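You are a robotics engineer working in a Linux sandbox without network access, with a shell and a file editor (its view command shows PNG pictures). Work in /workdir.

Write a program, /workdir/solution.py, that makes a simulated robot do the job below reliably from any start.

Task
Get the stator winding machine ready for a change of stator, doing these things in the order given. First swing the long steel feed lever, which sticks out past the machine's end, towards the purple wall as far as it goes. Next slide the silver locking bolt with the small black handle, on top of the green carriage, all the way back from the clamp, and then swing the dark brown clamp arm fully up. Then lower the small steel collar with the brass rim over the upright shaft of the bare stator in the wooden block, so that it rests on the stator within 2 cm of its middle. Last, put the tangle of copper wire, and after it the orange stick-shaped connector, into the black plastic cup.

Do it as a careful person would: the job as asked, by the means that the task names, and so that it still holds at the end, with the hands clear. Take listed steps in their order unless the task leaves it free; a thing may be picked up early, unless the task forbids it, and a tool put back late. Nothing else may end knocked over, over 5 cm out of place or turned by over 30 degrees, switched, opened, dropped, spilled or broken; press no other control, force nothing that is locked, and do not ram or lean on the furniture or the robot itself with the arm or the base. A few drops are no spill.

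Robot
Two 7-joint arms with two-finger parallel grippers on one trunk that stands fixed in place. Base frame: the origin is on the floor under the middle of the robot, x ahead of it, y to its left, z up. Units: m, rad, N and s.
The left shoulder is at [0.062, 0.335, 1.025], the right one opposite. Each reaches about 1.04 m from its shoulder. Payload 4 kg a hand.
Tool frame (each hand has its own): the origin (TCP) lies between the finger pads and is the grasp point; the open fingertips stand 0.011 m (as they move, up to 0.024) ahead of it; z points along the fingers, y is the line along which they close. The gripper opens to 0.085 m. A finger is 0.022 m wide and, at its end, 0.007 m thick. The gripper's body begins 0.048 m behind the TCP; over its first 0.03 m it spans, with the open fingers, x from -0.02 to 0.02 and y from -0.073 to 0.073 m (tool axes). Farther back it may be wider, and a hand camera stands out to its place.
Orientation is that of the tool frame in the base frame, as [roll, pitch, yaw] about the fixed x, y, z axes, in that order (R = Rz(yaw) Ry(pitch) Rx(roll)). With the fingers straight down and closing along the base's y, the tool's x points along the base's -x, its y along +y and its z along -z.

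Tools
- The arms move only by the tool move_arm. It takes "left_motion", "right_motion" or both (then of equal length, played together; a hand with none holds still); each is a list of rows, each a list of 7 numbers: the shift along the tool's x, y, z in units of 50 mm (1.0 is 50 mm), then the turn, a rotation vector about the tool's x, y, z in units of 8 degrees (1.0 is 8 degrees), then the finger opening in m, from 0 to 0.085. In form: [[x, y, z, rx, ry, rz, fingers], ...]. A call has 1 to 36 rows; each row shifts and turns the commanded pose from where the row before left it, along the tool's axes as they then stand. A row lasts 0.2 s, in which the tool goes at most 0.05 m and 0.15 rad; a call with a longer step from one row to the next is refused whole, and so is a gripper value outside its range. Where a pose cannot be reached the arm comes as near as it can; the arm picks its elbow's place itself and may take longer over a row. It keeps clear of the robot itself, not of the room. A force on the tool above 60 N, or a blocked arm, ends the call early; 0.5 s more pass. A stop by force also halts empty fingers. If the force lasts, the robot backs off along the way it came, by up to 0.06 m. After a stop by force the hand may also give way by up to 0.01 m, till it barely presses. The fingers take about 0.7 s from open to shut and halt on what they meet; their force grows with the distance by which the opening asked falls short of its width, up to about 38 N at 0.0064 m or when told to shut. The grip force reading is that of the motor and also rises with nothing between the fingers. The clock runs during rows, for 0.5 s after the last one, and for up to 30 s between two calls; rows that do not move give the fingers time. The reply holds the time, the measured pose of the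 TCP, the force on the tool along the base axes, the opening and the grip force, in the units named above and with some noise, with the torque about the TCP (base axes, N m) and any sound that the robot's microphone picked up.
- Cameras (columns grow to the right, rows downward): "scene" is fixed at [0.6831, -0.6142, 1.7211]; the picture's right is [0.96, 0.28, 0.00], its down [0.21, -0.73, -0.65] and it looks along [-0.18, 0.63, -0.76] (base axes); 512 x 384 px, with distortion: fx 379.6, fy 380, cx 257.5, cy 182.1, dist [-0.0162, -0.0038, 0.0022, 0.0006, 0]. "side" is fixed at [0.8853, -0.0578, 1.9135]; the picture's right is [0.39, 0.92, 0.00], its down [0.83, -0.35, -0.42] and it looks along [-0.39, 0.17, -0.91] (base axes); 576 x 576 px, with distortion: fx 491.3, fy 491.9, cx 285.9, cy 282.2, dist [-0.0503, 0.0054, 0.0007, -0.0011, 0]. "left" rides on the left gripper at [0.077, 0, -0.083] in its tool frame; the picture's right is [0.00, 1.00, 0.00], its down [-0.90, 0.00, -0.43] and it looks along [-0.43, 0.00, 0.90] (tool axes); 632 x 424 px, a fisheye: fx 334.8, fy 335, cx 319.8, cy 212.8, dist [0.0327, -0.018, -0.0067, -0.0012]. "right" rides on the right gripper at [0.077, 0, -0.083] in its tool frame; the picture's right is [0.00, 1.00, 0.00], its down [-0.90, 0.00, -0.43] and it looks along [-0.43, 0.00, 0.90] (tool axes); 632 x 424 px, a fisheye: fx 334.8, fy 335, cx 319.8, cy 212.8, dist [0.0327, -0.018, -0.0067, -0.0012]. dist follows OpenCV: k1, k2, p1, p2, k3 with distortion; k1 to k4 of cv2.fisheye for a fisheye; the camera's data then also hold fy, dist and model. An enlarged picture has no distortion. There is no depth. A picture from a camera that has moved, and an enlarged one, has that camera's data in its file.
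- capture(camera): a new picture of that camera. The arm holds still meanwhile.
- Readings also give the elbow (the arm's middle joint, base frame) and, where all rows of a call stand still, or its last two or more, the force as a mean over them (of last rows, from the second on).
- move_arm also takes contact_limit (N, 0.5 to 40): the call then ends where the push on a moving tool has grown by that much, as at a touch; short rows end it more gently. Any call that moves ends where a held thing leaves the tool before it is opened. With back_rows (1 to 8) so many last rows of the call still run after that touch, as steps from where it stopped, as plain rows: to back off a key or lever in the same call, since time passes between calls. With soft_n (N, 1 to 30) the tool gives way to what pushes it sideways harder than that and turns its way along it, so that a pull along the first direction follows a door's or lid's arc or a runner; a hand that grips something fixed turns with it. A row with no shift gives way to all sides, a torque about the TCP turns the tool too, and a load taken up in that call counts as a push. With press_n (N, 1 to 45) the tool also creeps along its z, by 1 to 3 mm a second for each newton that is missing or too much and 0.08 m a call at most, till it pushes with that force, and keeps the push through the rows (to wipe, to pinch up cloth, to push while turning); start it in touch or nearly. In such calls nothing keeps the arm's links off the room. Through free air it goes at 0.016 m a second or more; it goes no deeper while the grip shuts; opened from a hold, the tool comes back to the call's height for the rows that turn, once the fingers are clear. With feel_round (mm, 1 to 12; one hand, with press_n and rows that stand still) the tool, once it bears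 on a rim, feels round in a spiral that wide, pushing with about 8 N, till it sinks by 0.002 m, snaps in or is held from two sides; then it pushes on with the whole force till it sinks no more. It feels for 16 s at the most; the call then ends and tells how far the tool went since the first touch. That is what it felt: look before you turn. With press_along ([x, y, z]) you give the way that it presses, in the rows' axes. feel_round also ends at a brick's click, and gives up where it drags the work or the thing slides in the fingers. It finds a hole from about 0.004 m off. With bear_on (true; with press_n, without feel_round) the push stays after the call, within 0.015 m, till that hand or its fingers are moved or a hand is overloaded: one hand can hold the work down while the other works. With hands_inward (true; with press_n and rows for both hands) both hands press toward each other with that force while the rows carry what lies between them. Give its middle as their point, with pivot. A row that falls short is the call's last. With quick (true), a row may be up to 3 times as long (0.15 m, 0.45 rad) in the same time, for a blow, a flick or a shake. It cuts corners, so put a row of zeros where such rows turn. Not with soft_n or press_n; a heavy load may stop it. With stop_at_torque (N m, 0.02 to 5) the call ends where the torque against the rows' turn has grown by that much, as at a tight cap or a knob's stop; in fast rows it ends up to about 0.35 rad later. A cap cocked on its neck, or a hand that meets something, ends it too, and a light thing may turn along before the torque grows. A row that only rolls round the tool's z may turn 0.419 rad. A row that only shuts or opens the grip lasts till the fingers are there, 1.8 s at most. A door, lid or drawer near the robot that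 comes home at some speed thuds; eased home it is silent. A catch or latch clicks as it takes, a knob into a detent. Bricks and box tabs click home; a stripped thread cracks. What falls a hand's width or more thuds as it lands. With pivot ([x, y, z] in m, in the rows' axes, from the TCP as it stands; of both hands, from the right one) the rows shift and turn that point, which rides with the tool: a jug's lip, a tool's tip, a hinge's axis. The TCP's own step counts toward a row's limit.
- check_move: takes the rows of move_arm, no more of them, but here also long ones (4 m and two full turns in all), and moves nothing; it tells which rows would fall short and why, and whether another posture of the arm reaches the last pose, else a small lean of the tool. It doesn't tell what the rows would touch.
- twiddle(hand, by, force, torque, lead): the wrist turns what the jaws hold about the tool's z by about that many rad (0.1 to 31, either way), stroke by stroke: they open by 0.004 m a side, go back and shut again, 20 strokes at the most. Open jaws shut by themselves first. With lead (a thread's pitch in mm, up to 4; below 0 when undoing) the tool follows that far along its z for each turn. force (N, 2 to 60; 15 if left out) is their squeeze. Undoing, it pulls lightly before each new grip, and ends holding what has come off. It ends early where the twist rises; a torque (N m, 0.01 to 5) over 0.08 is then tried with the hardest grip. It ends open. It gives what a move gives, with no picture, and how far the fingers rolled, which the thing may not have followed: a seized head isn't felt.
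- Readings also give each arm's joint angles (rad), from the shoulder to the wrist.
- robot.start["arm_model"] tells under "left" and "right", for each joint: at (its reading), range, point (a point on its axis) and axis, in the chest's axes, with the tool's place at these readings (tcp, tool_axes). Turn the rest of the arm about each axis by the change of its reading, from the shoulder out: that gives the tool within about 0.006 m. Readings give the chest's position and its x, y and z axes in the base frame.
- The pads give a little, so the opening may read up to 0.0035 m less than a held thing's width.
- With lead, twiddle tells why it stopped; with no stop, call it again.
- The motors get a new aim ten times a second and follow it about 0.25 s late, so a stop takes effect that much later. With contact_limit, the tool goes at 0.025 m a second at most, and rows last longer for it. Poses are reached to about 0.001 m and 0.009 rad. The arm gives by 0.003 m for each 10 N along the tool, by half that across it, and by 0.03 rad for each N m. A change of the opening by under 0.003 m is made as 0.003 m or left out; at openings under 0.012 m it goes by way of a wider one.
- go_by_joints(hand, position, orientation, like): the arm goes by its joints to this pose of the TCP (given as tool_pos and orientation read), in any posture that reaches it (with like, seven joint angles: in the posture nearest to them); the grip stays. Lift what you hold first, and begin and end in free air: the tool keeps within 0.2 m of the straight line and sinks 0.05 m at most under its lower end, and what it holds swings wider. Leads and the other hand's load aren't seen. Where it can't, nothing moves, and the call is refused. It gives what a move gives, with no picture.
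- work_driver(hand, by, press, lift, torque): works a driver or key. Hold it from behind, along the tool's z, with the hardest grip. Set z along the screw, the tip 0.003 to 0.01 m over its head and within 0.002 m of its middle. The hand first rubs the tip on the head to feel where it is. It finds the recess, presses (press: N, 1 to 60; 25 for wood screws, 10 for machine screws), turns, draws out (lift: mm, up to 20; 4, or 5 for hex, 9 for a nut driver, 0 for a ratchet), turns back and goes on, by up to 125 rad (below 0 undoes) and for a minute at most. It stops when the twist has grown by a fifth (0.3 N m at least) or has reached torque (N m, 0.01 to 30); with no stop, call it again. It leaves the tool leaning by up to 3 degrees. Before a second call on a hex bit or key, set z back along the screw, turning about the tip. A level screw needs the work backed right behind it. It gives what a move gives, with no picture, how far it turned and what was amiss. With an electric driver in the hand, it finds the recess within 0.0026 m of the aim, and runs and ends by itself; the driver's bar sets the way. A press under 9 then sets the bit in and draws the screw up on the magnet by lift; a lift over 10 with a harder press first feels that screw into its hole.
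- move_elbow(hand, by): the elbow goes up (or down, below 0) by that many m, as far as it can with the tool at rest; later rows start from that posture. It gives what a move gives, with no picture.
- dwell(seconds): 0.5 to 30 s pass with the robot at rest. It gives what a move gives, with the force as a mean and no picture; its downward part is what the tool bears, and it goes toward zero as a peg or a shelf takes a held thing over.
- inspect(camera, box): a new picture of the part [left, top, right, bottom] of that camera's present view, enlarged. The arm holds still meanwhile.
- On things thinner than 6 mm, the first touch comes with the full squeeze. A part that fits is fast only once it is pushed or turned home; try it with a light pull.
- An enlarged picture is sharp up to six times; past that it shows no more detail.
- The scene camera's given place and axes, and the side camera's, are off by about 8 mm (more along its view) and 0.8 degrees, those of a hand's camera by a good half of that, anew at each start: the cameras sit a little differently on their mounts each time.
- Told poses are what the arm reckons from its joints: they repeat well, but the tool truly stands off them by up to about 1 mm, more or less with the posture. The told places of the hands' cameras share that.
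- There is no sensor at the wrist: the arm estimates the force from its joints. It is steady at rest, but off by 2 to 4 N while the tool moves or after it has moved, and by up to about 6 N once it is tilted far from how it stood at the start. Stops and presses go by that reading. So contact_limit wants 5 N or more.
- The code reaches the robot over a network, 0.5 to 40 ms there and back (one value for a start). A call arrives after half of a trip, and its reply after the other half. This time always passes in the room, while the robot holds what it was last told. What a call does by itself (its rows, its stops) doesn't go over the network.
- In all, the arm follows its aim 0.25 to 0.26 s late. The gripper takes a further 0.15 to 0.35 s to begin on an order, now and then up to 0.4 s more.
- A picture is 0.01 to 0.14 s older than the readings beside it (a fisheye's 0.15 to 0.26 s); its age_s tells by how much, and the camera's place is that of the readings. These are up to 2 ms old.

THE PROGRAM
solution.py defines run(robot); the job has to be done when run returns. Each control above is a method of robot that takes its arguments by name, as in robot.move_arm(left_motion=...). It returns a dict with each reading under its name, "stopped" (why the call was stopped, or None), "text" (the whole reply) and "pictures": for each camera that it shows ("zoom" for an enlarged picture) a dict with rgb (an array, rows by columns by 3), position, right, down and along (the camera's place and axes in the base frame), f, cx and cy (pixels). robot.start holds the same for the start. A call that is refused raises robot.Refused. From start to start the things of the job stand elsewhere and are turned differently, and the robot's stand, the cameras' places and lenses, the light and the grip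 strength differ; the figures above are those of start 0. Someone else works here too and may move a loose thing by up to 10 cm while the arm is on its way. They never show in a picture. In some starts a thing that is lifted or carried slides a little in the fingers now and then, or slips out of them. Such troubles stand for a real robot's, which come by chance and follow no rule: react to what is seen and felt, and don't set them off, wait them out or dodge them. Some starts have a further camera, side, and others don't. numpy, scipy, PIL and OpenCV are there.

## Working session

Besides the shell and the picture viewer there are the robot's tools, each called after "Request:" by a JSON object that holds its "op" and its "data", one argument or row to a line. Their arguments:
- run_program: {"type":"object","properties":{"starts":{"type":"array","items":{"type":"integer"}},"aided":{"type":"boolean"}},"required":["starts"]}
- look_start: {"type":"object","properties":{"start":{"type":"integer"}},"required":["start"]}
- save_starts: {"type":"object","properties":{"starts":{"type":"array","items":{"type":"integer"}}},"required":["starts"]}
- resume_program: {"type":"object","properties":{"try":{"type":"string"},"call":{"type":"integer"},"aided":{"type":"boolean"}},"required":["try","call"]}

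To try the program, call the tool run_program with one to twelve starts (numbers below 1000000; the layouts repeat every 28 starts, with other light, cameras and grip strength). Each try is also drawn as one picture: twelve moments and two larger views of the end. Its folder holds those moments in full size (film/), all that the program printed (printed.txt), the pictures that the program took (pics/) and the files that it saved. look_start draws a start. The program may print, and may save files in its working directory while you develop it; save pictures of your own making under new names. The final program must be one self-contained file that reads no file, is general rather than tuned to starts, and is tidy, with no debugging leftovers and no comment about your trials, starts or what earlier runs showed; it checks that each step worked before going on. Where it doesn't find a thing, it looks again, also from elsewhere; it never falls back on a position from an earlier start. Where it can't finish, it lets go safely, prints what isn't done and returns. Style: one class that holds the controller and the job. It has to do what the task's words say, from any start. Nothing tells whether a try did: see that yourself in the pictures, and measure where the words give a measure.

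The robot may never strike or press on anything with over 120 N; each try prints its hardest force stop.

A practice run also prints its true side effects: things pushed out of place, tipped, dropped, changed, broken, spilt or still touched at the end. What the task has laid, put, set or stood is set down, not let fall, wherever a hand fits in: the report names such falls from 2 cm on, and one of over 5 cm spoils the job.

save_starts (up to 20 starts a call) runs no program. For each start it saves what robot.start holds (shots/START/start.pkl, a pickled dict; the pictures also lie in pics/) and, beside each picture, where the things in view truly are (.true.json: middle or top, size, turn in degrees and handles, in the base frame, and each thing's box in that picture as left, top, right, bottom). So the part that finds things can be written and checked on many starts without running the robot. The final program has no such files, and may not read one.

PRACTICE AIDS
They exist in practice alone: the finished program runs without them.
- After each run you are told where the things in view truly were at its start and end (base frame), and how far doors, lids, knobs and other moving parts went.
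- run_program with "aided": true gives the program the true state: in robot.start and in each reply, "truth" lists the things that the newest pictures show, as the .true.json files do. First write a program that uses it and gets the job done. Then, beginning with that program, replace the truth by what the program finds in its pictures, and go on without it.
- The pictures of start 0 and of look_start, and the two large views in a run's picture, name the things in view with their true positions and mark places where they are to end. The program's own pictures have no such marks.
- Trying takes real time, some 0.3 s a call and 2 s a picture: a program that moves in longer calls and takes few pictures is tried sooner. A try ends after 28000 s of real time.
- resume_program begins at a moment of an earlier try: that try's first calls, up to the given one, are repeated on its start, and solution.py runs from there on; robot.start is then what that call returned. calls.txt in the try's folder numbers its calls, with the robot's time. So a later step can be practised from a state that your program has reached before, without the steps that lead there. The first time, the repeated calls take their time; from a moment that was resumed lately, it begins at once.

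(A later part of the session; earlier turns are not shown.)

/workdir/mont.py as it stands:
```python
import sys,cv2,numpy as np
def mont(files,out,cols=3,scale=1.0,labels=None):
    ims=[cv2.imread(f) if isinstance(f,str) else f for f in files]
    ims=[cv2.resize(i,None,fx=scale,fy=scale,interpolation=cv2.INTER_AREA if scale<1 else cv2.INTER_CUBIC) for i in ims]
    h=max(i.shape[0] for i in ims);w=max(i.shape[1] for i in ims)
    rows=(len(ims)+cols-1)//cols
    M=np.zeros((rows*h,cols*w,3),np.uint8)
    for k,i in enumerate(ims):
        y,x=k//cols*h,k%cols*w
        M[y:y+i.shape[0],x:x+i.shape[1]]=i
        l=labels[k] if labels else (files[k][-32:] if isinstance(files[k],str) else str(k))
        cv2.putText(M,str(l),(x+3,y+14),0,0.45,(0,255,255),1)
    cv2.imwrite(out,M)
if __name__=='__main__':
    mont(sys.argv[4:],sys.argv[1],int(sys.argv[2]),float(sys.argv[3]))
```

View /workdir/runs/067_start171/film.png

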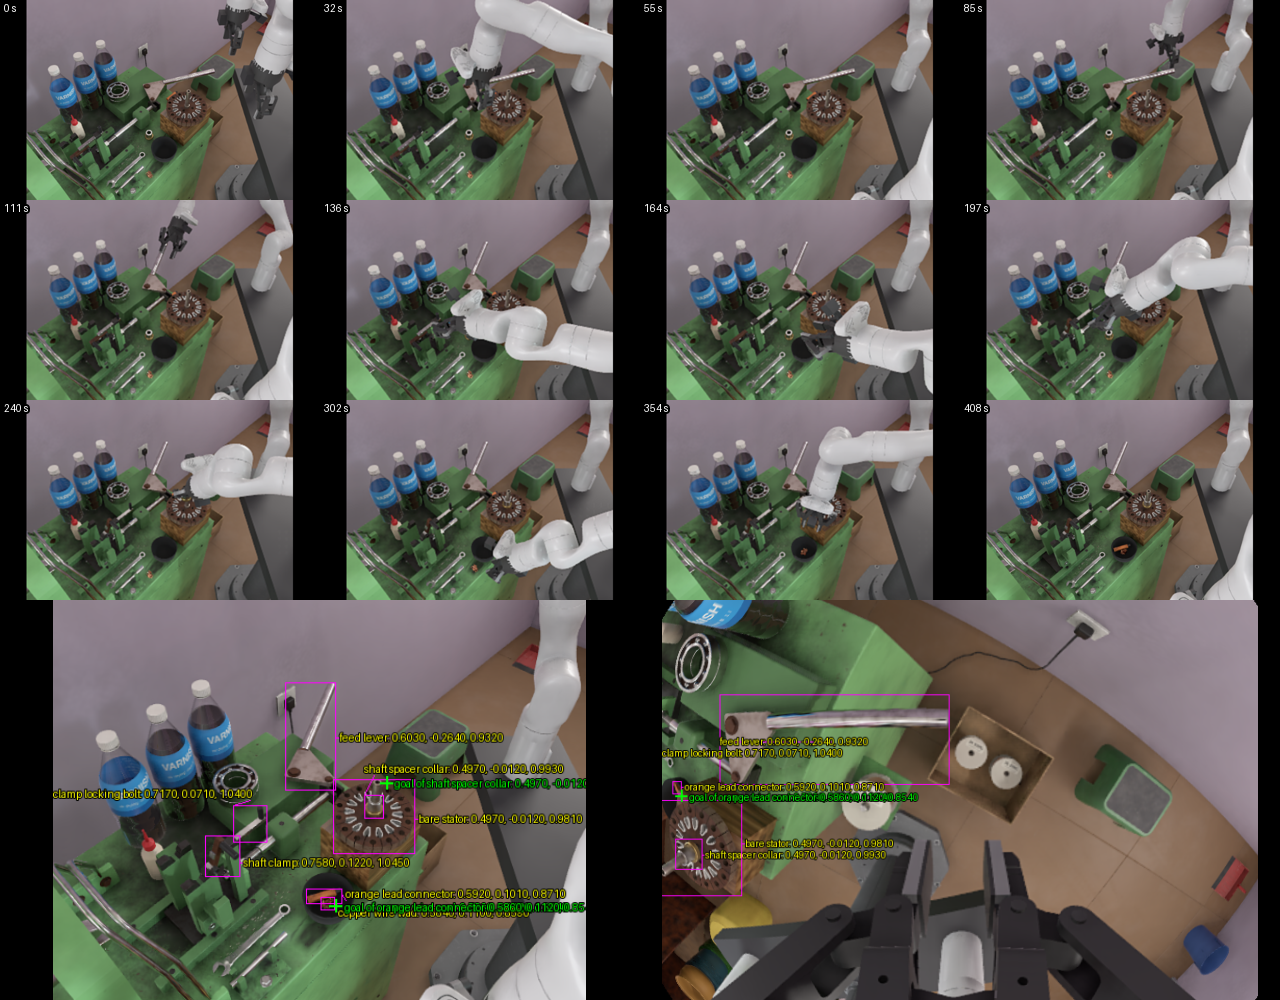

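Request:
{"op": "run_program", "data": {
  "starts": [173,174,177,178,179,180,181,183,184,185,186,187]
}}

```text
start 173: the program ran to its end; ended at 430 s after 214 calls; force stops 0; side effects: none; picture: runs/068_start173/film.png
truly, at the start (base frame, m): feed lever middle [0.635, -0.142, 0.932], turned to 56.0 degrees (shut 0.0, open 56.0); clamp locking bolt middle [0.912, 0.195, 1.04], slid to 0.055 (shut 0.0, open 0.055); shaft clamp middle [0.949, 0.243, 1.025], turned to -0.0 degrees (shut 0.0, open 115.0); shaft spacer collar middle [0.763, 0.127, 0.865], turned -45.0 degrees; bare stator middle [0.611, 0.031, 0.981], turned -45.0 degrees; copper wire wad middle [0.752, 0.243, 0.855], turned -45.0 degrees; canopy black top [0.699, 0.155, 0.854], turned -45.0 degrees; orange lead connector middle [0.644, -0.132, 0.856], turned -45.0 degrees; wooden stator stand middle [0.611, 0.031, 0.9], turned 45.0 degrees
truly, at the end (base frame, m): feed lever middle [0.709, -0.229, 0.932], turned to -0.0 degrees (shut 0.0, open 56.0); clamp locking bolt middle [0.823, 0.106, 1.04], slid to 0.0 (shut 0.0, open 0.055); shaft clamp middle [0.864, 0.157, 1.045], turned to 115.0 degrees (shut 0.0, open 115.0); shaft spacer collar middle [0.611, 0.031, 0.993], turned -51.0 degrees; bare stator middle [0.611, 0.031, 0.981], turned -45.0 degrees; copper wire wad middle [0.697, 0.156, 0.859], turned -3.0 degrees; canopy black top [0.699, 0.155, 0.854], turned -45.0 degrees; orange lead connector middle [0.694, 0.159, 0.871], turned -53.0 degrees
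truly, parts that move: feed lever turns from 0 (shut) to 56 (open) degrees: 56 at the start, -0 to 56 on the way, -0 at the end; clamp locking bolt slides from 0 (shut) to 55 (open) mm: 55 at the start, -0 to 55 on the way, 0 at the end; shaft clamp turns from 0 (shut) to 115 (open) degrees: -0 at the start, -0 to 115 on the way, 115 at the end; stator slide slides from 0 (shut) to 70 (open) mm: 70 at the start, -0 to 70 on the way, -0 at the end; winding flyer turns from 0 (shut) to 360 (open) degrees: 0 at the start, 0 to 0 on the way, 0 at the end; green inch button slides from 0 (shut) to 4 (open) mm: -0 at the start, -0 to -0 on the way, -0 at the end

start 174: the program ran to its end; ended at 427 s after 207 calls; force stops 0; side effects: none; picture: runs/068_start174/film.png
truly, at the start (base frame, m): feed lever middle [0.565, -0.142, 0.932], turned to 56.0 degrees (shut 0.0, open 56.0); clamp locking bolt middle [0.841, 0.195, 1.04], slid to 0.055 (shut 0.0, open 0.055); shaft clamp middle [0.879, 0.243, 1.025], turned to -0.0 degrees (shut 0.0, open 115.0); shaft spacer collar middle [0.694, 0.129, 0.865], turned -45.0 degrees; bare stator middle [0.542, 0.033, 0.981], turned -45.0 degrees; copper wire wad middle [0.678, 0.238, 0.855], turned 50.0 degrees; canopy black top [0.631, 0.157, 0.854], turned -45.0 degrees; orange lead connector middle [0.573, -0.132, 0.856], turned -45.0 degrees; wooden stator stand middle [0.542, 0.033, 0.9], turned 45.0 degrees; fan canopy middle [0.631, 0.157, 0.87], turned -45.0 degrees
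truly, at the end (base frame, m): feed lever middle [0.638, -0.229, 0.932], turned to -0.0 degrees (shut 0.0, open 56.0); clamp locking bolt middle [0.753, 0.106, 1.04], slid to 0.0 (shut 0.0, open 0.055); shaft clamp middle [0.793, 0.157, 1.045], turned to 115.0 degrees (shut 0.0, open 115.0); shaft spacer collar middle [0.542, 0.033, 0.993], turned -54.0 degrees; bare stator middle [0.542, 0.033, 0.981], turned -45.0 degrees; copper wire wad middle [0.628, 0.156, 0.859], turned -12.0 degrees; canopy black top [0.63, 0.156, 0.854], turned -45.0 degrees; orange lead connector middle [0.628, 0.158, 0.871], turned -64.0 degrees
truly, parts that move: feed lever turns from 0 (shut) to 56 (open) degrees: 56 at the start, -0 to 56 on the way, -0 at the end; clamp locking bolt slides from 0 (shut) to 55 (open) mm: 55 at the start, -0 to 55 on the way, 0 at the end; shaft clamp turns from 0 (shut) to 115 (open) degrees: -0 at the start, -0 to 115 on the way, 115 at the end; stator slide slides from 0 (shut) to 70 (open) mm: 70 at the start, -0 to 70 on the way, -0 at the end; winding flyer turns from 0 (shut) to 360 (open) degrees: 0 at the start, 0 to 0 on the way, 0 at the end

start 177: the program ran to its end; ended at 410 s after 206 calls; force stops 0; side effects: none; picture: runs/068_start177/film.png
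truly, at the start (base frame, m): feed lever middle [0.6, -0.107, 0.932], turned to 56.0 degrees (shut 0.0, open 56.0); clamp locking bolt middle [0.876, 0.23, 1.04], slid to 0.055 (shut 0.0, open 0.055); shaft clamp middle [0.914, 0.278, 1.025], turned to -0.0 degrees (shut 0.0, open 115.0); shaft spacer collar middle [0.73, 0.165, 0.865], turned -45.0 degrees; bare stator middle [0.578, 0.069, 0.981], turned -45.0 degrees; copper wire wad middle [0.72, 0.281, 0.855], turned -45.0 degrees; canopy black top [0.667, 0.193, 0.854], turned -45.0 degrees; orange lead connector middle [0.609, -0.097, 0.856], turned -45.0 degrees; wooden stator stand middle [0.578, 0.069, 0.9], turned 45.0 degrees
truly, at the end (base frame, m): feed lever middle [0.673, -0.193, 0.932], turned to -0.0 degrees (shut 0.0, open 56.0); clamp locking bolt middle [0.788, 0.142, 1.04], slid to 0.0 (shut 0.0, open 0.055); shaft clamp middle [0.828, 0.193, 1.045], turned to 115.0 degrees (shut 0.0, open 115.0); shaft spacer collar middle [0.578, 0.069, 0.993], turned -49.0 degrees; bare stator middle [0.578, 0.069, 0.981], turned -45.0 degrees; copper wire wad middle [0.667, 0.193, 0.859], turned 2.0 degrees; canopy black top [0.667, 0.193, 0.854], turned -45.0 degrees; orange lead connector middle [0.668, 0.191, 0.871], turned -133.0 degrees
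truly, parts that move: feed lever turns from 0 (shut) to 56 (open) degrees: 56 at the start, -0 to 56 on the way, -0 at the end; clamp locking bolt slides from 0 (shut) to 55 (open) mm: 55 at the start, -0 to 55 on the way, 0 at the end; shaft clamp turns from 0 (shut) to 115 (open) degrees: -0 at the start, -0 to 115 on the way, 115 at the end; stator slide slides from 0 (shut) to 70 (open) mm: 70 at the start, -0 to 70 on the way, -0 at the end; winding flyer turns from 0 (shut) to 360 (open) degrees: 0 at the start, 0 to 0 on the way, 0 at the end; green inch button slides from 0 (shut) to 4 (open) mm: -0 at the start, -0 to -0 on the way, -0 at the end

start 178: the program ran to its end; ended at 475 s after 231 calls; force stops 0; side effects: none; picture: runs/068_start178/film.png
truly, at the start (base frame, m): feed lever middle [0.635, -0.142, 0.932], turned to 56.0 degrees (shut 0.0, open 56.0); clamp locking bolt middle [0.912, 0.195, 1.04], slid to 0.055 (shut 0.0, open 0.055); shaft clamp middle [0.949, 0.243, 1.025], turned to -0.0 degrees (shut 0.0, open 115.0); shaft spacer collar middle [0.751, 0.082, 0.865], turned -24.0 degrees; bare stator middle [0.612, 0.033, 0.981], turned -45.0 degrees; copper wire wad middle [0.754, 0.245, 0.855], turned -45.0 degrees; canopy black top [0.701, 0.156, 0.854], turned -45.0 degrees; orange lead connector middle [0.644, -0.132, 0.856], turned -45.0 degrees; wooden stator stand middle [0.612, 0.033, 0.9], turned 45.0 degrees
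truly, at the end (base frame, m): feed lever middle [0.709, -0.229, 0.932], turned to -0.0 degrees (shut 0.0, open 56.0); clamp locking bolt middle [0.823, 0.106, 1.04], slid to 0.0 (shut 0.0, open 0.055); shaft clamp middle [0.864, 0.157, 1.045], turned to 115.0 degrees (shut 0.0, open 115.0); shaft spacer collar middle [0.612, 0.032, 0.993], turned 20.0 degrees; bare stator middle [0.612, 0.033, 0.981], turned -45.0 degrees; copper wire wad middle [0.699, 0.157, 0.859], turned -10.0 degrees; canopy black top [0.7, 0.156, 0.854], turned -45.0 degrees; orange lead connector middle [0.697, 0.156, 0.871], turned -52.0 degrees
truly, parts that move: feed lever turns from 0 (shut) to 56 (open) degrees: 56 at the start, -0 to 56 on the way, -0 at the end; clamp locking bolt slides from 0 (shut) to 55 (open) mm: 55 at the start, -0 to 55 on the way, 0 at the end; shaft clamp turns from 0 (shut) to 115 (open) degrees: -0 at the start, -0 to 115 on the way, 115 at the end; stator slide slides from 0 (shut) to 70 (open) mm: 70 at the start, -0 to 70 on the way, -0 at the end; winding flyer turns from 0 (shut) to 360 (open) degrees: 0 at the start, 0 to 0 on the way, 0 at the end

start 179: the program ran to its end; ended at 667 s after 353 calls; force stops 0; side effects: none; picture: runs/068_start179/film.png
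truly, at the start (base frame, m): feed lever middle [0.529, -0.178, 0.932], turned to 56.0 degrees (shut 0.0, open 56.0); clamp locking bolt middle [0.806, 0.159, 1.04], slid to 0.055 (shut 0.0, open 0.055); shaft clamp middle [0.843, 0.208, 1.025], turned to -0.0 degrees (shut 0.0, open 115.0); shaft spacer collar middle [0.665, 0.099, 0.865], turned -45.0 degrees; bare stator middle [0.513, 0.004, 0.981], turned -45.0 degrees; copper wire wad middle [0.653, 0.214, 0.855], turned -45.0 degrees; canopy black top [0.601, 0.127, 0.854], turned -45.0 degrees; orange lead connector middle [0.538, -0.167, 0.856], turned -45.0 degrees; wooden stator stand middle [0.513, 0.004, 0.9], turned 45.0 degrees; fan canopy middle [0.601, 0.127, 0.87], turned -45.0 degrees
truly, at the end (base frame, m): feed lever middle [0.602, -0.264, 0.932], turned to 0.0 degrees (shut 0.0, open 56.0); clamp locking bolt middle [0.717, 0.071, 1.04], slid to 0.0001 (shut 0.0, open 0.055); shaft clamp middle [0.758, 0.122, 1.045], turned to 115.0 degrees (shut 0.0, open 115.0); shaft spacer collar middle [0.512, 0.004, 0.993], turned -91.0 degrees; bare stator middle [0.513, 0.004, 0.981], turned -45.0 degrees; copper wire wad middle [0.601, 0.129, 0.859], turned -7.0 degrees; canopy black top [0.605, 0.128, 0.854], turned -45.0 degrees; orange lead connector middle [0.608, 0.126, 0.871], turned -55.0 degrees
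truly, parts that move: feed lever turns from 0 (shut) to 56 (open) degrees: 56 at the start, -0 to 56 on the way, 0 at the end; clamp locking bolt slides from 0 (shut) to 55 (open) mm: 55 at the start, -0 to 55 on the way, 0.1 at the end; shaft clamp turns from 0 (shut) to 115 (open) degrees: -0 at the start, -0 to 115 on the way, 115 at the end; stator slide slides from 0 (shut) to 70 (open) mm: 70 at the start, -0 to 70 on the way, 0 at the end; winding flyer turns from 0 (shut) to 360 (open) degrees: 0 at the start, 0 to 0 on the way, 0 at the end; green inch button slides from 0 (shut) to 4 (open) mm: -0 at the start, -0 to -0 on the way, -0 at the end

start 180: the program ran to its end; ended at 467 s after 233 calls; force stops 0; side effects: none; picture: runs/068_start180/film.png
truly, at the start (base frame, m): feed lever middle [0.529, -0.107, 0.932], turned to 56.0 degrees (shut 0.0, open 56.0); clamp locking bolt middle [0.805, 0.23, 1.04], slid to 0.055 (shut 0.0, open 0.055); shaft clamp middle [0.843, 0.279, 1.025], turned to -0.0 degrees (shut 0.0, open 115.0); shaft spacer collar middle [0.66, 0.165, 0.865], turned -45.0 degrees; bare stator middle [0.508, 0.069, 0.981], turned -45.0 degrees; copper wire wad middle [0.643, 0.266, 0.855], turned 154.0 degrees; canopy black top [0.596, 0.193, 0.854], turned -45.0 degrees; orange lead connector middle [0.538, -0.096, 0.856], turned -45.0 degrees; wooden stator stand middle [0.508, 0.069, 0.9], turned 45.0 degrees
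truly, at the end (base frame, m): feed lever middle [0.603, -0.193, 0.932], turned to -0.0 degrees (shut 0.0, open 56.0); clamp locking bolt middle [0.717, 0.142, 1.04], slid to 0.0 (shut 0.0, open 0.055); shaft clamp middle [0.757, 0.193, 1.045], turned to 115.0 degrees (shut 0.0, open 115.0); shaft spacer collar middle [0.508, 0.069, 0.993], turned -95.0 degrees; bare stator middle [0.508, 0.069, 0.981], turned -45.0 degrees; copper wire wad middle [0.598, 0.192, 0.859], turned -178.0 degrees; canopy black top [0.596, 0.193, 0.854], turned -45.0 degrees; orange lead connector middle [0.596, 0.192, 0.871], turned -159.0 degrees
truly, parts that move: feed lever turns from 0 (shut) to 56 (open) degrees: 56 at the start, -0 to 56 on the way, -0 at the end; clamp locking bolt slides from 0 (shut) to 55 (open) mm: 55 at the start, -0 to 55 on the way, 0 at the end; shaft clamp turns from 0 (shut) to 115 (open) degrees: -0 at the start, -0 to 115 on the way, 115 at the end; stator slide slides from 0 (shut) to 70 (open) mm: 70 at the start, -0 to 70 on the way, -0 at the end; winding flyer turns from 0 (shut) to 360 (open) degrees: 0 at the start, 0 to 0 on the way, 0 at the end

start 181: the program ran to its end; ended at 455 s after 236 calls; force stops 0; side effects: none; picture: runs/068_start181/film.png
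truly, at the start (base frame, m): feed lever middle [0.565, -0.142, 0.932], turned to 56.0 degrees (shut 0.0, open 56.0); clamp locking bolt middle [0.841, 0.195, 1.04], slid to 0.055 (shut 0.0, open 0.055); shaft clamp middle [0.879, 0.243, 1.025], turned to -0.0 degrees (shut 0.0, open 115.0); shaft spacer collar middle [0.675, 0.076, 0.865], turned 44.0 degrees; bare stator middle [0.542, 0.033, 0.981], turned -45.0 degrees; copper wire wad middle [0.683, 0.245, 0.855], turned -45.0 degrees; canopy black top [0.63, 0.156, 0.854], turned -45.0 degrees; orange lead connector middle [0.573, -0.132, 0.856], turned -45.0 degrees; wooden stator stand middle [0.542, 0.033, 0.9], turned 45.0 degrees; fan canopy middle [0.63, 0.156, 0.87], turned -45.0 degrees
truly, at the end (base frame, m): feed lever middle [0.638, -0.229, 0.932], turned to -0.0 degrees (shut 0.0, open 56.0); clamp locking bolt middle [0.753, 0.106, 1.04], slid to 0.0 (shut 0.0, open 0.055); shaft clamp middle [0.793, 0.157, 1.045], turned to 115.0 degrees (shut 0.0, open 115.0); shaft spacer collar middle [0.542, 0.032, 0.993], turned 59.0 degrees; bare stator middle [0.542, 0.032, 0.981], turned -45.0 degrees; copper wire wad middle [0.631, 0.16, 0.859], turned -29.0 degrees; canopy black top [0.63, 0.156, 0.854], turned -45.0 degrees; orange lead connector middle [0.638, 0.157, 0.871], turned -42.0 degrees
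truly, parts that move: feed lever turns from 0 (shut) to 56 (open) degrees: 56 at the start, -0 to 56 on the way, -0 at the end; clamp locking bolt slides from 0 (shut) to 55 (open) mm: 55 at the start, -0 to 55 on the way, 0 at the end; shaft clamp turns from 0 (shut) to 115 (open) degrees: -0 at the start, -0 to 115 on the way, 115 at the end; stator slide slides from 0 (shut) to 70 (open) mm: 70 at the start, -0 to 70 on the way, -0 at the end; winding flyer turns from 0 (shut) to 360 (open) degrees: 0 at the start, 0 to 0 on the way, 0 at the end; green inch button slides from 0 (shut) to 4 (open) mm: -0 at the start, -0 to -0 on the way, -0 at the end

start 183: the program ran to its end; ended at 367 s after 181 calls; force stops 0; side effects: none; picture: runs/068_start183/film.png
truly, at the start (base frame, m): feed lever middle [0.565, -0.072, 0.932], turned to 56.0 degrees (shut 0.0, open 56.0); clamp locking bolt middle [0.841, 0.265, 1.04], slid to 0.055 (shut 0.0, open 0.055); shaft clamp middle [0.879, 0.314, 1.025], turned to -0.0 degrees (shut 0.0, open 115.0); shaft spacer collar middle [0.694, 0.199, 0.865], turned -45.0 degrees; bare stator middle [0.542, 0.103, 0.981], turned -45.0 degrees; copper wire wad middle [0.679, 0.29, 0.855], turned -47.0 degrees; canopy black top [0.63, 0.227, 0.854], turned -45.0 degrees; orange lead connector middle [0.573, -0.061, 0.856], turned -45.0 degrees; wooden stator stand middle [0.542, 0.103, 0.9], turned 45.0 degrees; fan canopy middle [0.63, 0.227, 0.87], turned -45.0 degrees
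truly, at the end (base frame, m): feed lever middle [0.638, -0.158, 0.932], turned to -0.0 degrees (shut 0.0, open 56.0); clamp locking bolt middle [0.753, 0.177, 1.04], slid to 0.0 (shut 0.0, open 0.055); shaft clamp middle [0.793, 0.228, 1.045], turned to 115.0 degrees (shut 0.0, open 115.0); shaft spacer collar middle [0.541, 0.103, 0.993], turned -13.0 degrees; bare stator middle [0.542, 0.103, 0.981], turned -45.0 degrees; copper wire wad middle [0.631, 0.226, 0.859], turned -79.0 degrees; canopy black top [0.63, 0.227, 0.854], turned -45.0 degrees; orange lead connector middle [0.631, 0.226, 0.871], turned -139.0 degrees
truly, parts that move: feed lever turns from 0 (shut) to 56 (open) degrees: 56 at the start, -0 to 56 on the way, -0 at the end; clamp locking bolt slides from 0 (shut) to 55 (open) mm: 55 at the start, -0 to 55 on the way, 0 at the end; shaft clamp turns from 0 (shut) to 115 (open) degrees: -0 at the start, -0 to 115 on the way, 115 at the end; stator slide slides from 0 (shut) to 70 (open) mm: 70 at the start, -0 to 70 on the way, -0 at the end; winding flyer turns from 0 (shut) to 360 (open) degrees: 0 at the start, 0 to 0 on the way, 0 at the end

start 184: the program ran to its end; ended at 362 s after 174 calls; force stops 0; side effects: none; picture: runs/068_start184/film.png
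truly, at the start (base frame, m): feed lever middle [0.6, -0.107, 0.932], turned to 56.0 degrees (shut 0.0, open 56.0); clamp locking bolt middle [0.876, 0.23, 1.04], slid to 0.055 (shut 0.0, open 0.055); shaft clamp middle [0.914, 0.278, 1.025], turned to -0.0 degrees (shut 0.0, open 115.0); shaft spacer collar middle [0.701, 0.11, 0.865], turned 46.0 degrees; bare stator middle [0.574, 0.065, 0.981], turned -45.0 degrees; copper wire wad middle [0.707, 0.257, 0.855], turned 48.0 degrees; canopy black top [0.663, 0.189, 0.854], turned -45.0 degrees; orange lead connector middle [0.609, -0.097, 0.856], turned -45.0 degrees; wooden stator stand middle [0.574, 0.065, 0.9], turned 45.0 degrees; fan canopy middle [0.663, 0.189, 0.87], turned -45.0 degrees
truly, at the end (base frame, m): feed lever middle [0.673, -0.193, 0.932], turned to -0.0 degrees (shut 0.0, open 56.0); clamp locking bolt middle [0.788, 0.142, 1.04], slid to 0.0 (shut 0.0, open 0.055); shaft clamp middle [0.828, 0.193, 1.045], turned to 115.0 degrees (shut 0.0, open 115.0); shaft spacer collar middle [0.574, 0.065, 0.993], turned 114.0 degrees; bare stator middle [0.574, 0.065, 0.981], turned -45.0 degrees; copper wire wad middle [0.66, 0.187, 0.859], turned 2.0 degrees; canopy black top [0.663, 0.189, 0.854], turned -45.0 degrees; orange lead connector middle [0.662, 0.187, 0.871], turned -106.0 degrees
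truly, parts that move: feed lever turns from 0 (shut) to 56 (open) degrees: 56 at the start, -0 to 56 on the way, -0 at the end; clamp locking bolt slides from 0 (shut) to 55 (open) mm: 55 at the start, -0 to 55 on the way, 0 at the end; shaft clamp turns from 0 (shut) to 115 (open) degrees: -0 at the start, -0 to 115 on the way, 115 at the end; stator slide slides from 0 (shut) to 70 (open) mm: 70 at the start, -0 to 70 on the way, -0 at the end; winding flyer turns from 0 (shut) to 360 (open) degrees: 0 at the start, 0 to 0 on the way, 0 at the end

start 185: the program ran to its end; ended at 366 s after 178 calls; force stops 0; side effects: none; picture: runs/068_start185/film.png
truly, at the start (base frame, m): feed lever middle [0.565, -0.213, 0.932], turned to 56.0 degrees (shut 0.0, open 56.0); clamp locking bolt middle [0.841, 0.124, 1.04], slid to 0.055 (shut 0.0, open 0.055); shaft clamp middle [0.879, 0.172, 1.025], turned to -0.0 degrees (shut 0.0, open 115.0); shaft spacer collar middle [0.684, 0.047, 0.865], turned -45.0 degrees; bare stator middle [0.532, -0.048, 0.981], turned -45.0 degrees; copper wire wad middle [0.673, 0.164, 0.855], turned -45.0 degrees; canopy black top [0.62, 0.076, 0.854], turned -45.0 degrees; orange lead connector middle [0.573, -0.203, 0.856], turned -45.0 degrees; wooden stator stand middle [0.532, -0.048, 0.9], turned 45.0 degrees; fan canopy middle [0.62, 0.076, 0.87], turned -45.0 degrees
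truly, at the end (base frame, m): feed lever middle [0.638, -0.299, 0.932], turned to -0.0 degrees (shut 0.0, open 56.0); clamp locking bolt middle [0.753, 0.036, 1.04], slid to 0.0 (shut 0.0, open 0.055); shaft clamp middle [0.793, 0.087, 1.045], turned to 115.0 degrees (shut 0.0, open 115.0); shaft spacer collar middle [0.532, -0.048, 0.993], turned -62.0 degrees; bare stator middle [0.532, -0.048, 0.981], turned -45.0 degrees; copper wire wad middle [0.62, 0.077, 0.859], turned -9.0 degrees; canopy black top [0.62, 0.076, 0.854], turned -45.0 degrees; orange lead connector middle [0.624, 0.08, 0.871], turned -59.0 degrees
truly, parts that move: feed lever turns from 0 (shut) to 56 (open) degrees: 56 at the start, -0 to 56 on the way, -0 at the end; clamp locking bolt slides from 0 (shut) to 55 (open) mm: 55 at the start, -0 to 55 on the way, 0 at the end; shaft clamp turns from 0 (shut) to 115 (open) degrees: -0 at the start, -0 to 115 on the way, 115 at the end; stator slide slides from 0 (shut) to 70 (open) mm: 70 at the start, -0 to 70 on the way, -0 at the end; winding flyer turns from 0 (shut) to 360 (open) degrees: 0 at the start, 0 to 0 on the way, 0 at the end

start 186: the program ran to its end; ended at 400 s after 198 calls; force stops 0; side effects: none; picture: runs/068_start186/film.png
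truly, at the start (base frame, m): feed lever middle [0.494, -0.213, 0.932], turned to 56.0 degrees (shut 0.0, open 56.0); clamp locking bolt middle [0.77, 0.124, 1.04], slid to 0.055 (shut 0.0, open 0.055); shaft clamp middle [0.808, 0.173, 1.025], turned to -0.0 degrees (shut 0.0, open 115.0); shaft spacer collar middle [0.619, 0.053, 0.865], turned -45.0 degrees; bare stator middle [0.467, -0.042, 0.981], turned -45.0 degrees; copper wire wad middle [0.608, 0.17, 0.855], turned -45.0 degrees; canopy black top [0.555, 0.082, 0.854], turned -45.0 degrees; orange lead connector middle [0.503, -0.202, 0.856], turned -45.0 degrees; wooden stator stand middle [0.467, -0.042, 0.9], turned 45.0 degrees; fan canopy middle [0.555, 0.082, 0.87], turned -45.0 degrees; open ball bearing middle [0.728, -0.151, 0.948], turned -25.0 degrees
truly, at the end (base frame, m): feed lever middle [0.567, -0.299, 0.932], turned to -0.0 degrees (shut 0.0, open 56.0); clamp locking bolt middle [0.682, 0.036, 1.04], slid to 0.0 (shut 0.0, open 0.055); shaft clamp middle [0.722, 0.087, 1.045], turned to 115.0 degrees (shut 0.0, open 115.0); shaft spacer collar middle [0.466, -0.043, 0.993], turned 63.0 degrees; bare stator middle [0.467, -0.042, 0.981], turned -45.0 degrees; copper wire wad middle [0.553, 0.081, 0.859], turned -19.0 degrees; canopy black top [0.555, 0.082, 0.854], turned -45.0 degrees; orange lead connector middle [0.555, 0.083, 0.871], turned -50.0 degrees; sealed varnish bottle middle [0.783, -0.245, 0.985], turned -117.0 degrees
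truly, parts that move: feed lever turns from 0 (shut) to 56 (open) degrees: 56 at the start, -0 to 56 on the way, -0 at the end; clamp locking bolt slides from 0 (shut) to 55 (open) mm: 55 at the start, -0 to 55 on the way, 0 at the end; shaft clamp turns from 0 (shut) to 115 (open) degrees: -0 at the start, -0 to 115 on the way, 115 at the end; stator slide slides from 0 (shut) to 70 (open) mm: 70 at the start, -0 to 70 on the way, -0 at the end; winding flyer turns from 0 (shut) to 360 (open) degrees: 0 at the start, 0 to 0 on the way, 0 at the end

start 187: the program ran to its end; ended at 408 s after 206 calls; force stops 0; side effects: none; picture: runs/068_start187/film.png
truly, at the start (base frame, m): feed lever middle [0.529, -0.107, 0.932], turned to 56.0 degrees (shut 0.0, open 56.0); clamp locking bolt middle [0.806, 0.23, 1.04], slid to 0.055 (shut 0.0, open 0.055); shaft clamp middle [0.843, 0.278, 1.025], turned to -0.0 degrees (shut 0.0, open 115.0); shaft spacer collar middle [0.617, 0.122, 0.865], turned -45.0 degrees; bare stator middle [0.465, 0.026, 0.981], turned -45.0 degrees; copper wire wad middle [0.639, 0.234, 0.855], turned -106.0 degrees; canopy black top [0.553, 0.15, 0.854], turned -45.0 degrees; orange lead connector middle [0.538, -0.097, 0.856], turned -45.0 degrees; wooden stator stand middle [0.465, 0.026, 0.9], turned 45.0 degrees; fan canopy middle [0.553, 0.15, 0.87], turned -45.0 degrees
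truly, at the end (base frame, m): feed lever middle [0.603, -0.193, 0.932], turned to -0.0 degrees (shut 0.0, open 56.0); clamp locking bolt middle [0.717, 0.142, 1.04], slid to 0.0 (shut 0.0, open 0.055); shaft clamp middle [0.758, 0.193, 1.045], turned to 115.0 degrees (shut 0.0, open 115.0); shaft spacer collar middle [0.464, 0.026, 0.993], turned -60.0 degrees; bare stator middle [0.465, 0.026, 0.981], turned -45.0 degrees; copper wire wad middle [0.555, 0.149, 0.859], turned 153.0 degrees; canopy black top [0.553, 0.15, 0.854], turned -45.0 degrees; orange lead connector middle [0.551, 0.144, 0.871], turned -42.0 degrees
truly, parts that move: feed lever turns from 0 (shut) to 56 (open) degrees: 56 at the start, -0 to 56 on the way, -0 at the end; clamp locking bolt slides from 0 (shut) to 55 (open) mm: 55 at the start, -0 to 55 on the way, 0 at the end; shaft clamp turns from 0 (shut) to 115 (open) degrees: -0 at the start, -0 to 115 on the way, 115 at the end; stator slide slides from 0 (shut) to 70 (open) mm: 70 at the start, -0 to 70 on the way, -0 at the end; winding flyer turns from 0 (shut) to 360 (open) degrees: 0 at the start, 0 to 0 on the way, 0 at the end
```

```bash
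cd /workdir && md5sum solution.py good4/solution.py; ls runs/068_start179 | head -30; cat runs/068_start179/printed.txt | head -50; wc -l runs/068_start179/calls.txt; cat pm.py
```

```text
51e9cecf10bc8692a2b889908fed21c3  solution.py
51e9cecf10bc8692a2b889908fed21c3  good4/solution.py
calls.txt
film
film.png
pics
printed.txt
solution.py
353 runs/068_start179/calls.txt
# pm.py run first_call last_call [cols scale stride] : montage of captures between calls
import sys,glob,json,os
from mont import mont
r=sys.argv[1];a,b=int(sys.argv[2]),int(sys.argv[3])
cols=int(sys.argv[4]) if len(sys.argv)>4 else 5; sc=float(sys.argv[5]) if len(sys.argv)>5 else 0.4; st=int(sys.argv[6]) if len(sys.argv)>6 else 1
caps=[l.split() for l in open(f'runs/{r}/calls.txt') if 'capture' in l]
fs=sorted(f for f in glob.glob(f'runs/{r}/pics/*.png') if not os.path.basename(f).startswith('000'))
fs.sort(key=lambda f:int(os.path.basename(f).split('_')[0]))
assert len(fs)==len(caps),(len(fs),len(caps))
sel=[(f,c) for f,c in zip(fs,caps) if a<=int(c[0])<=b][::st]
for f,c in sel:
    j=json.load(open(f[:-4]+'.json'));print(c[0],c[1],os.path.basename(f),j['position'],j['along'])
mont([f for f,c in sel],'v/m.png',cols,sc,[c[0]+' '+os.path.basename(f) for f,c in sel])
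```

```bash
cd /workdir && cut -c1-170 runs/068_start179/calls.txt | sed -n 1,400p | awk 'NR>=90' | head -280
```

```text
90 219.9 s capture
91 221.1 s move_arm
92 223.8 s move_arm
93 224.9 s dwell
94 224.9 s capture
95 226.3 s move_arm
96 227.6 s move_arm
97 228.6 s dwell
98 228.6 s capture
99 230.7 s move_arm
100 231.8 s dwell
101 231.8 s capture
102 234.7 s move_arm
103 235.7 s dwell
104 235.7 s capture
105 238.1 s move_arm
106 239.1 s dwell
107 239.1 s capture
108 241.5 s move_arm
109 242.5 s dwell
110 242.5 s capture
111 245.4 s move_arm
112 246.5 s dwell
113 246.5 s capture
114 252.3 s move_arm
115 253.3 s dwell
116 253.3 s capture
117 269.2 s move_arm
118 275.1 s move_arm
119 276.1 s dwell
120 276.2 s capture
121 277.4 s move_arm
122 280.1 s move_arm
123 281.1 s dwell
124 281.1 s capture
125 282.9 s move_arm
126 284.6 s move_arm
127 286.4 s move_arm
128 288.3 s move_arm
129 292.1 s move_arm
130 296.6 s move_arm
131 297.6 s dwell
132 297.7 s capture
133 300.6 s move_arm
134 301.6 s dwell
135 301.6 s capture
136 305.1 s move_arm
137 306.2 s dwell
138 306.2 s capture
139 308.5 s move_arm
140 309.5 s dwell
141 309.6 s capture
142 312.0 s move_arm
143 313.0 s dwell
144 313.0 s capture
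145 316.0 s move_arm
146 317.0 s dwell
147 317.0 s capture
148 319.3 s move_arm
149 320.4 s dwell
150 320.4 s capture
151 333.7 s move_arm
152 334.8 s move_arm
153 342.2 s move_arm
154 343.2 s dwell
155 343.2 s capture
156 344.5 s move_arm
157 347.3 s move_arm
158 348.3 s dwell
159 348.3 s capture
160 350.2 s move_arm
161 351.8 s move_arm
162 353.2 s move_arm
163 355.1 s move_arm
164 357.2 s move_arm
165 364.1 s move_arm
166 365.1 s dwell
167 365.1 s capture
168 369.8 s move_arm
169 370.8 s dwell
170 370.9 s capture
171 372.9 s move_arm
172 373.9 s dwell
173 373.9 s capture
174 375.7 s move_arm
175 376.7 s dwell
176 376.7 s capture
177 380.1 s move_arm
178 381.1 s dwell
179 381.1 s capture
180 384.1 s move_arm
181 385.1 s dwell
182 385.1 s capture
183 387.6 s move_arm
184 388.6 s dwell
185 388.7 s capture
186 402.1 s move_arm
187 405.1 s move_arm
188 406.1 s dwell
189 406.1 s capture
190 407.3 s move_arm
191 410.7 s move_arm
192 411.8 s dwell
193 411.8 s capture
194 413.5 s move_arm
195 415.1 s move_arm
196 417.1 s move_arm
197 418.1 s dwell
198 421.6 s move_arm
199 422.6 s dwell
200 422.6 s capture
201 423.7 s move_arm
202 424.8 s dwell
203 424.8 s capture
204 426.0 s dwell
205 426.9 s move_arm
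206 429.0 s move_arm
207 430.6 s move_arm
208 431.3 s move_arm
209 432.2 s move_arm
210 433.7 s move_arm
211 434.6 s move_arm
212 435.5 s move_arm
213 437.0 s move_arm
214 437.7 s move_arm
215 438.6 s move_arm
216 440.1 s move_arm
217 440.8 s move_arm
218 441.8 s move_arm
219 443.2 s move_arm
220 443.9 s move_arm
221 444.9 s move_arm
222 446.4 s move_arm
223 447.1 s move_arm
224 448.0 s move_arm
225 449.6 s move_arm
226 450.3 s move_arm
227 451.2 s move_arm
228 452.7 s move_arm
229 453.4 s move_arm
230 454.3 s move_arm
231 455.8 s move_arm
232 456.6 s move_arm
233 457.5 s move_arm
234 459.0 s move_arm
235 459.7 s move_arm
236 460.6 s move_arm
237 462.1 s move_arm
238 462.8 s move_arm
239 463.8 s move_arm
240 465.2 s move_arm
241 466.1 s move_arm
242 467.0 s move_arm
243 468.5 s move_arm
244 469.2 s move_arm
245 470.1 s move_arm
246 471.7 s move_arm
247 472.4 s move_arm
248 473.3 s move_arm
249 474.8 s move_arm
250 475.5 s move_arm
251 476.4 s move_arm
252 478.5 s move_arm
253 479.6 s dwell
254 482.9 s move_arm
255 484.7 s move_arm
256 486.5 s move_arm
257 489.8 s move_arm
258 490.9 s dwell
259 490.9 s capture
260 495.2 s move_arm
261 496.2 s dwell
262 496.2 s capture
263 509.4 s move_arm
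264 510.9 s move_arm
265 515.4 s move_arm
266 516.4 s dwell
267 516.4 s capture
268 518.2 s move_arm
269 520.9 s move_arm
270 521.9 s dwell
271 521.9 s capture
272 523.6 s move_arm
273 524.4 s move_arm
274 525.1 s move_arm
275 526.6 s move_arm
276 527.7 s move_arm
277 529.6 s move_arm
278 534.6 s move_arm
279 538.1 s move_arm
280 539.1 s dwell
281 539.1 s capture
282 542.7 s move_arm
283 543.7 s dwell
284 543.7 s capture
285 546.5 s move_arm
286 547.5 s dwell
287 547.5 s capture
288 551.8 s move_arm
289 552.8 s dwell
290 552.8 s capture
291 558.4 s move_arm
292 559.4 s dwell
293 559.5 s capture
294 562.2 s move_arm
295 563.2 s dwell
296 563.2 s capture
297 569.0 s move_arm
298 570.0 s dwell
299 570.0 s capture
300 575.0 s move_arm
301 581.9 s move_arm
302 582.9 s dwell
303 583.0 s capture
304 584.1 s move_arm
305 586.9 s move_arm
306 587.9 s dwell
307 587.9 s capture
308 589.7 s move_arm
309 591.4 s move_arm
310 593.4 s move_arm
311 594.4 s dwell
312 596.3 s move_arm
313 597.4 s dwell
314 598.4 s dwell
315 598.4 s capture
316 601.7 s move_arm
317 602.8 s dwell
318 604.3 s move_arm
319 605.4 s move_arm
320 607.1 s move_arm
321 608.1 s dwell
322 608.2 s capture
323 613.3 s move_arm
324 614.3 s dwell
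325 614.3 s capture
326 621.0 s move_arm
327 622.8 s move_arm
328 626.2 s move_arm
329 627.2 s dwell
330 627.3 s capture
331 629.6 s move_arm
332 632.3 s move_arm
333 633.4 s dwell
334 633.4 s capture
335 635.1 s move_arm
336 636.6 s move_arm
337 638.3 s move_arm
338 639.4 s dwell
339 644.3 s move_arm
340 645.3 s dwell
341 646.3 s dwell
342 646.3 s capture
343 649.7 s move_arm
344 650.7 s dwell
345 652.2 s move_arm
346 653.3 s move_arm
347 654.5 s move_arm
348 655.5 s dwell
349 655.5 s capture
350 659.5 s move_arm
351 660.5 s dwell
352 660.5 s capture
353 667.3 s move_arm
```

```bash
cd /workdir && python3 pm.py 068_start179 60 200 6 0.4 1 | cut -c1-140
```

```text
65 149.6 083_left.png [0.6554, 0.1381, 1.2496] [0.236, -0.0791, -0.9685]
68 154.7 087_left.png [0.6286, 0.2223, 1.2018] [0.5567, -0.371, -0.7432]
83 195.7 106_left.png [0.6662, 0.1631, 1.2614] [0.2461, -0.0701, -0.9667]
86 201.6 109_left.png [0.6383, 0.2457, 1.212] [0.5678, -0.3479, -0.7461]
90 219.9 114_left.png [0.6746, 0.094, 1.0825] [0.0133, -0.0063, -0.9999]
94 224.9 118_left.png [0.6814, 0.0921, 1.0289] [0.018, -0.0115, -0.9998]
98 228.6 123_left.png [0.6155, 0.134, 1.1031] [0.0659, -0.046, -0.9968]
101 231.8 126_left.png [0.6513, 0.2617, 1.05] [-0.0997, -0.6007, -0.7932]
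104 235.7 129_left.png [0.6279, 0.3368, 1.0724] [0.095, -0.6319, -0.7693]
107 239.1 132_left.png [0.5842, 0.1511, 1.091] [0.3888, -0.057, -0.9196]
110 242.5 136_left.png [0.5872, 0.1365, 1.053] [0.5699, -0.2192, -0.792]
113 246.5 139_left.png [0.6138, 0.1314, 1.0714] [0.3242, -0.2618, -0.9091]
116 253.3 142_left.png [0.6245, 0.0393, 1.0936] [0.3686, -0.1434, -0.9185]
120 276.2 147_left.png [0.6492, 0.1088, 1.0675] [0.4563, -0.4099, -0.7898]
124 281.1 151_left.png [0.6569, 0.1009, 1.0118] [0.4568, -0.4095, -0.7898]
132 297.7 160_left.png [0.6303, -0.054, 1.1546] [-0.0234, 0.3914, -0.9199]
135 301.6 164_left.png [0.6697, 0.1557, 1.0906] [-0.1439, -0.3625, -0.9208]
138 306.2 167_left.png [0.5733, 0.3276, 1.0023] [0.2921, -0.7617, -0.5784]
141 309.6 170_left.png [0.5407, 0.1542, 1.0501] [0.5658, -0.2214, -0.7942]
144 313.0 173_left.png [0.5947, 0.1316, 1.0523] [0.5718, -0.2265, -0.7886]
147 317.0 177_left.png [0.6214, 0.124, 1.0715] [0.3209, -0.2592, -0.9109]
150 320.4 180_left.png [0.642, 0.1755, 1.0524] [0.1882, -0.5822, -0.791]
155 343.2 186_left.png [0.6268, -0.0433, 1.0259] [0.5097, 0.4953, -0.7035]
159 348.3 190_left.png [0.6463, -0.0431, 0.9741] [0.5114, 0.4948, -0.7026]
167 365.1 199_left.png [0.5657, 0.2429, 1.0428] [0.5526, -0.5434, -0.632]
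170 370.9 203_left.png [0.6585, 0.2305, 1.1032] [0.0261, -0.6114, -0.791]
173 373.9 206_left.png [0.6634, 0.0539, 1.1032] [0.0707, -0.0289, -0.9971]
176 376.7 209_left.png [0.6808, -0.0609, 1.0906] [-0.0174, 0.3924, -0.9196]
179 381.1 212_left.png [0.6326, 0.1684, 1.0518] [0.1848, -0.5836, -0.7907]
182 385.1 215_left.png [0.6391, 0.1425, 1.0708] [0.2368, -0.3385, -0.9107]
185 388.7 218_left.png [0.5859, 0.1243, 1.0527] [0.5638, -0.2316, -0.7928]
189 406.1 223_left.png [0.6583, 0.0808, 1.0606] [0.3674, -0.324, -0.8717]
193 411.8 227_left.png [0.6713, 0.0693, 1.0085] [0.3621, -0.331, -0.8714]
200 422.6 234_left.png [0.4739, 0.09, 1.2174] [0.0533, -0.4912, -0.8694]
```

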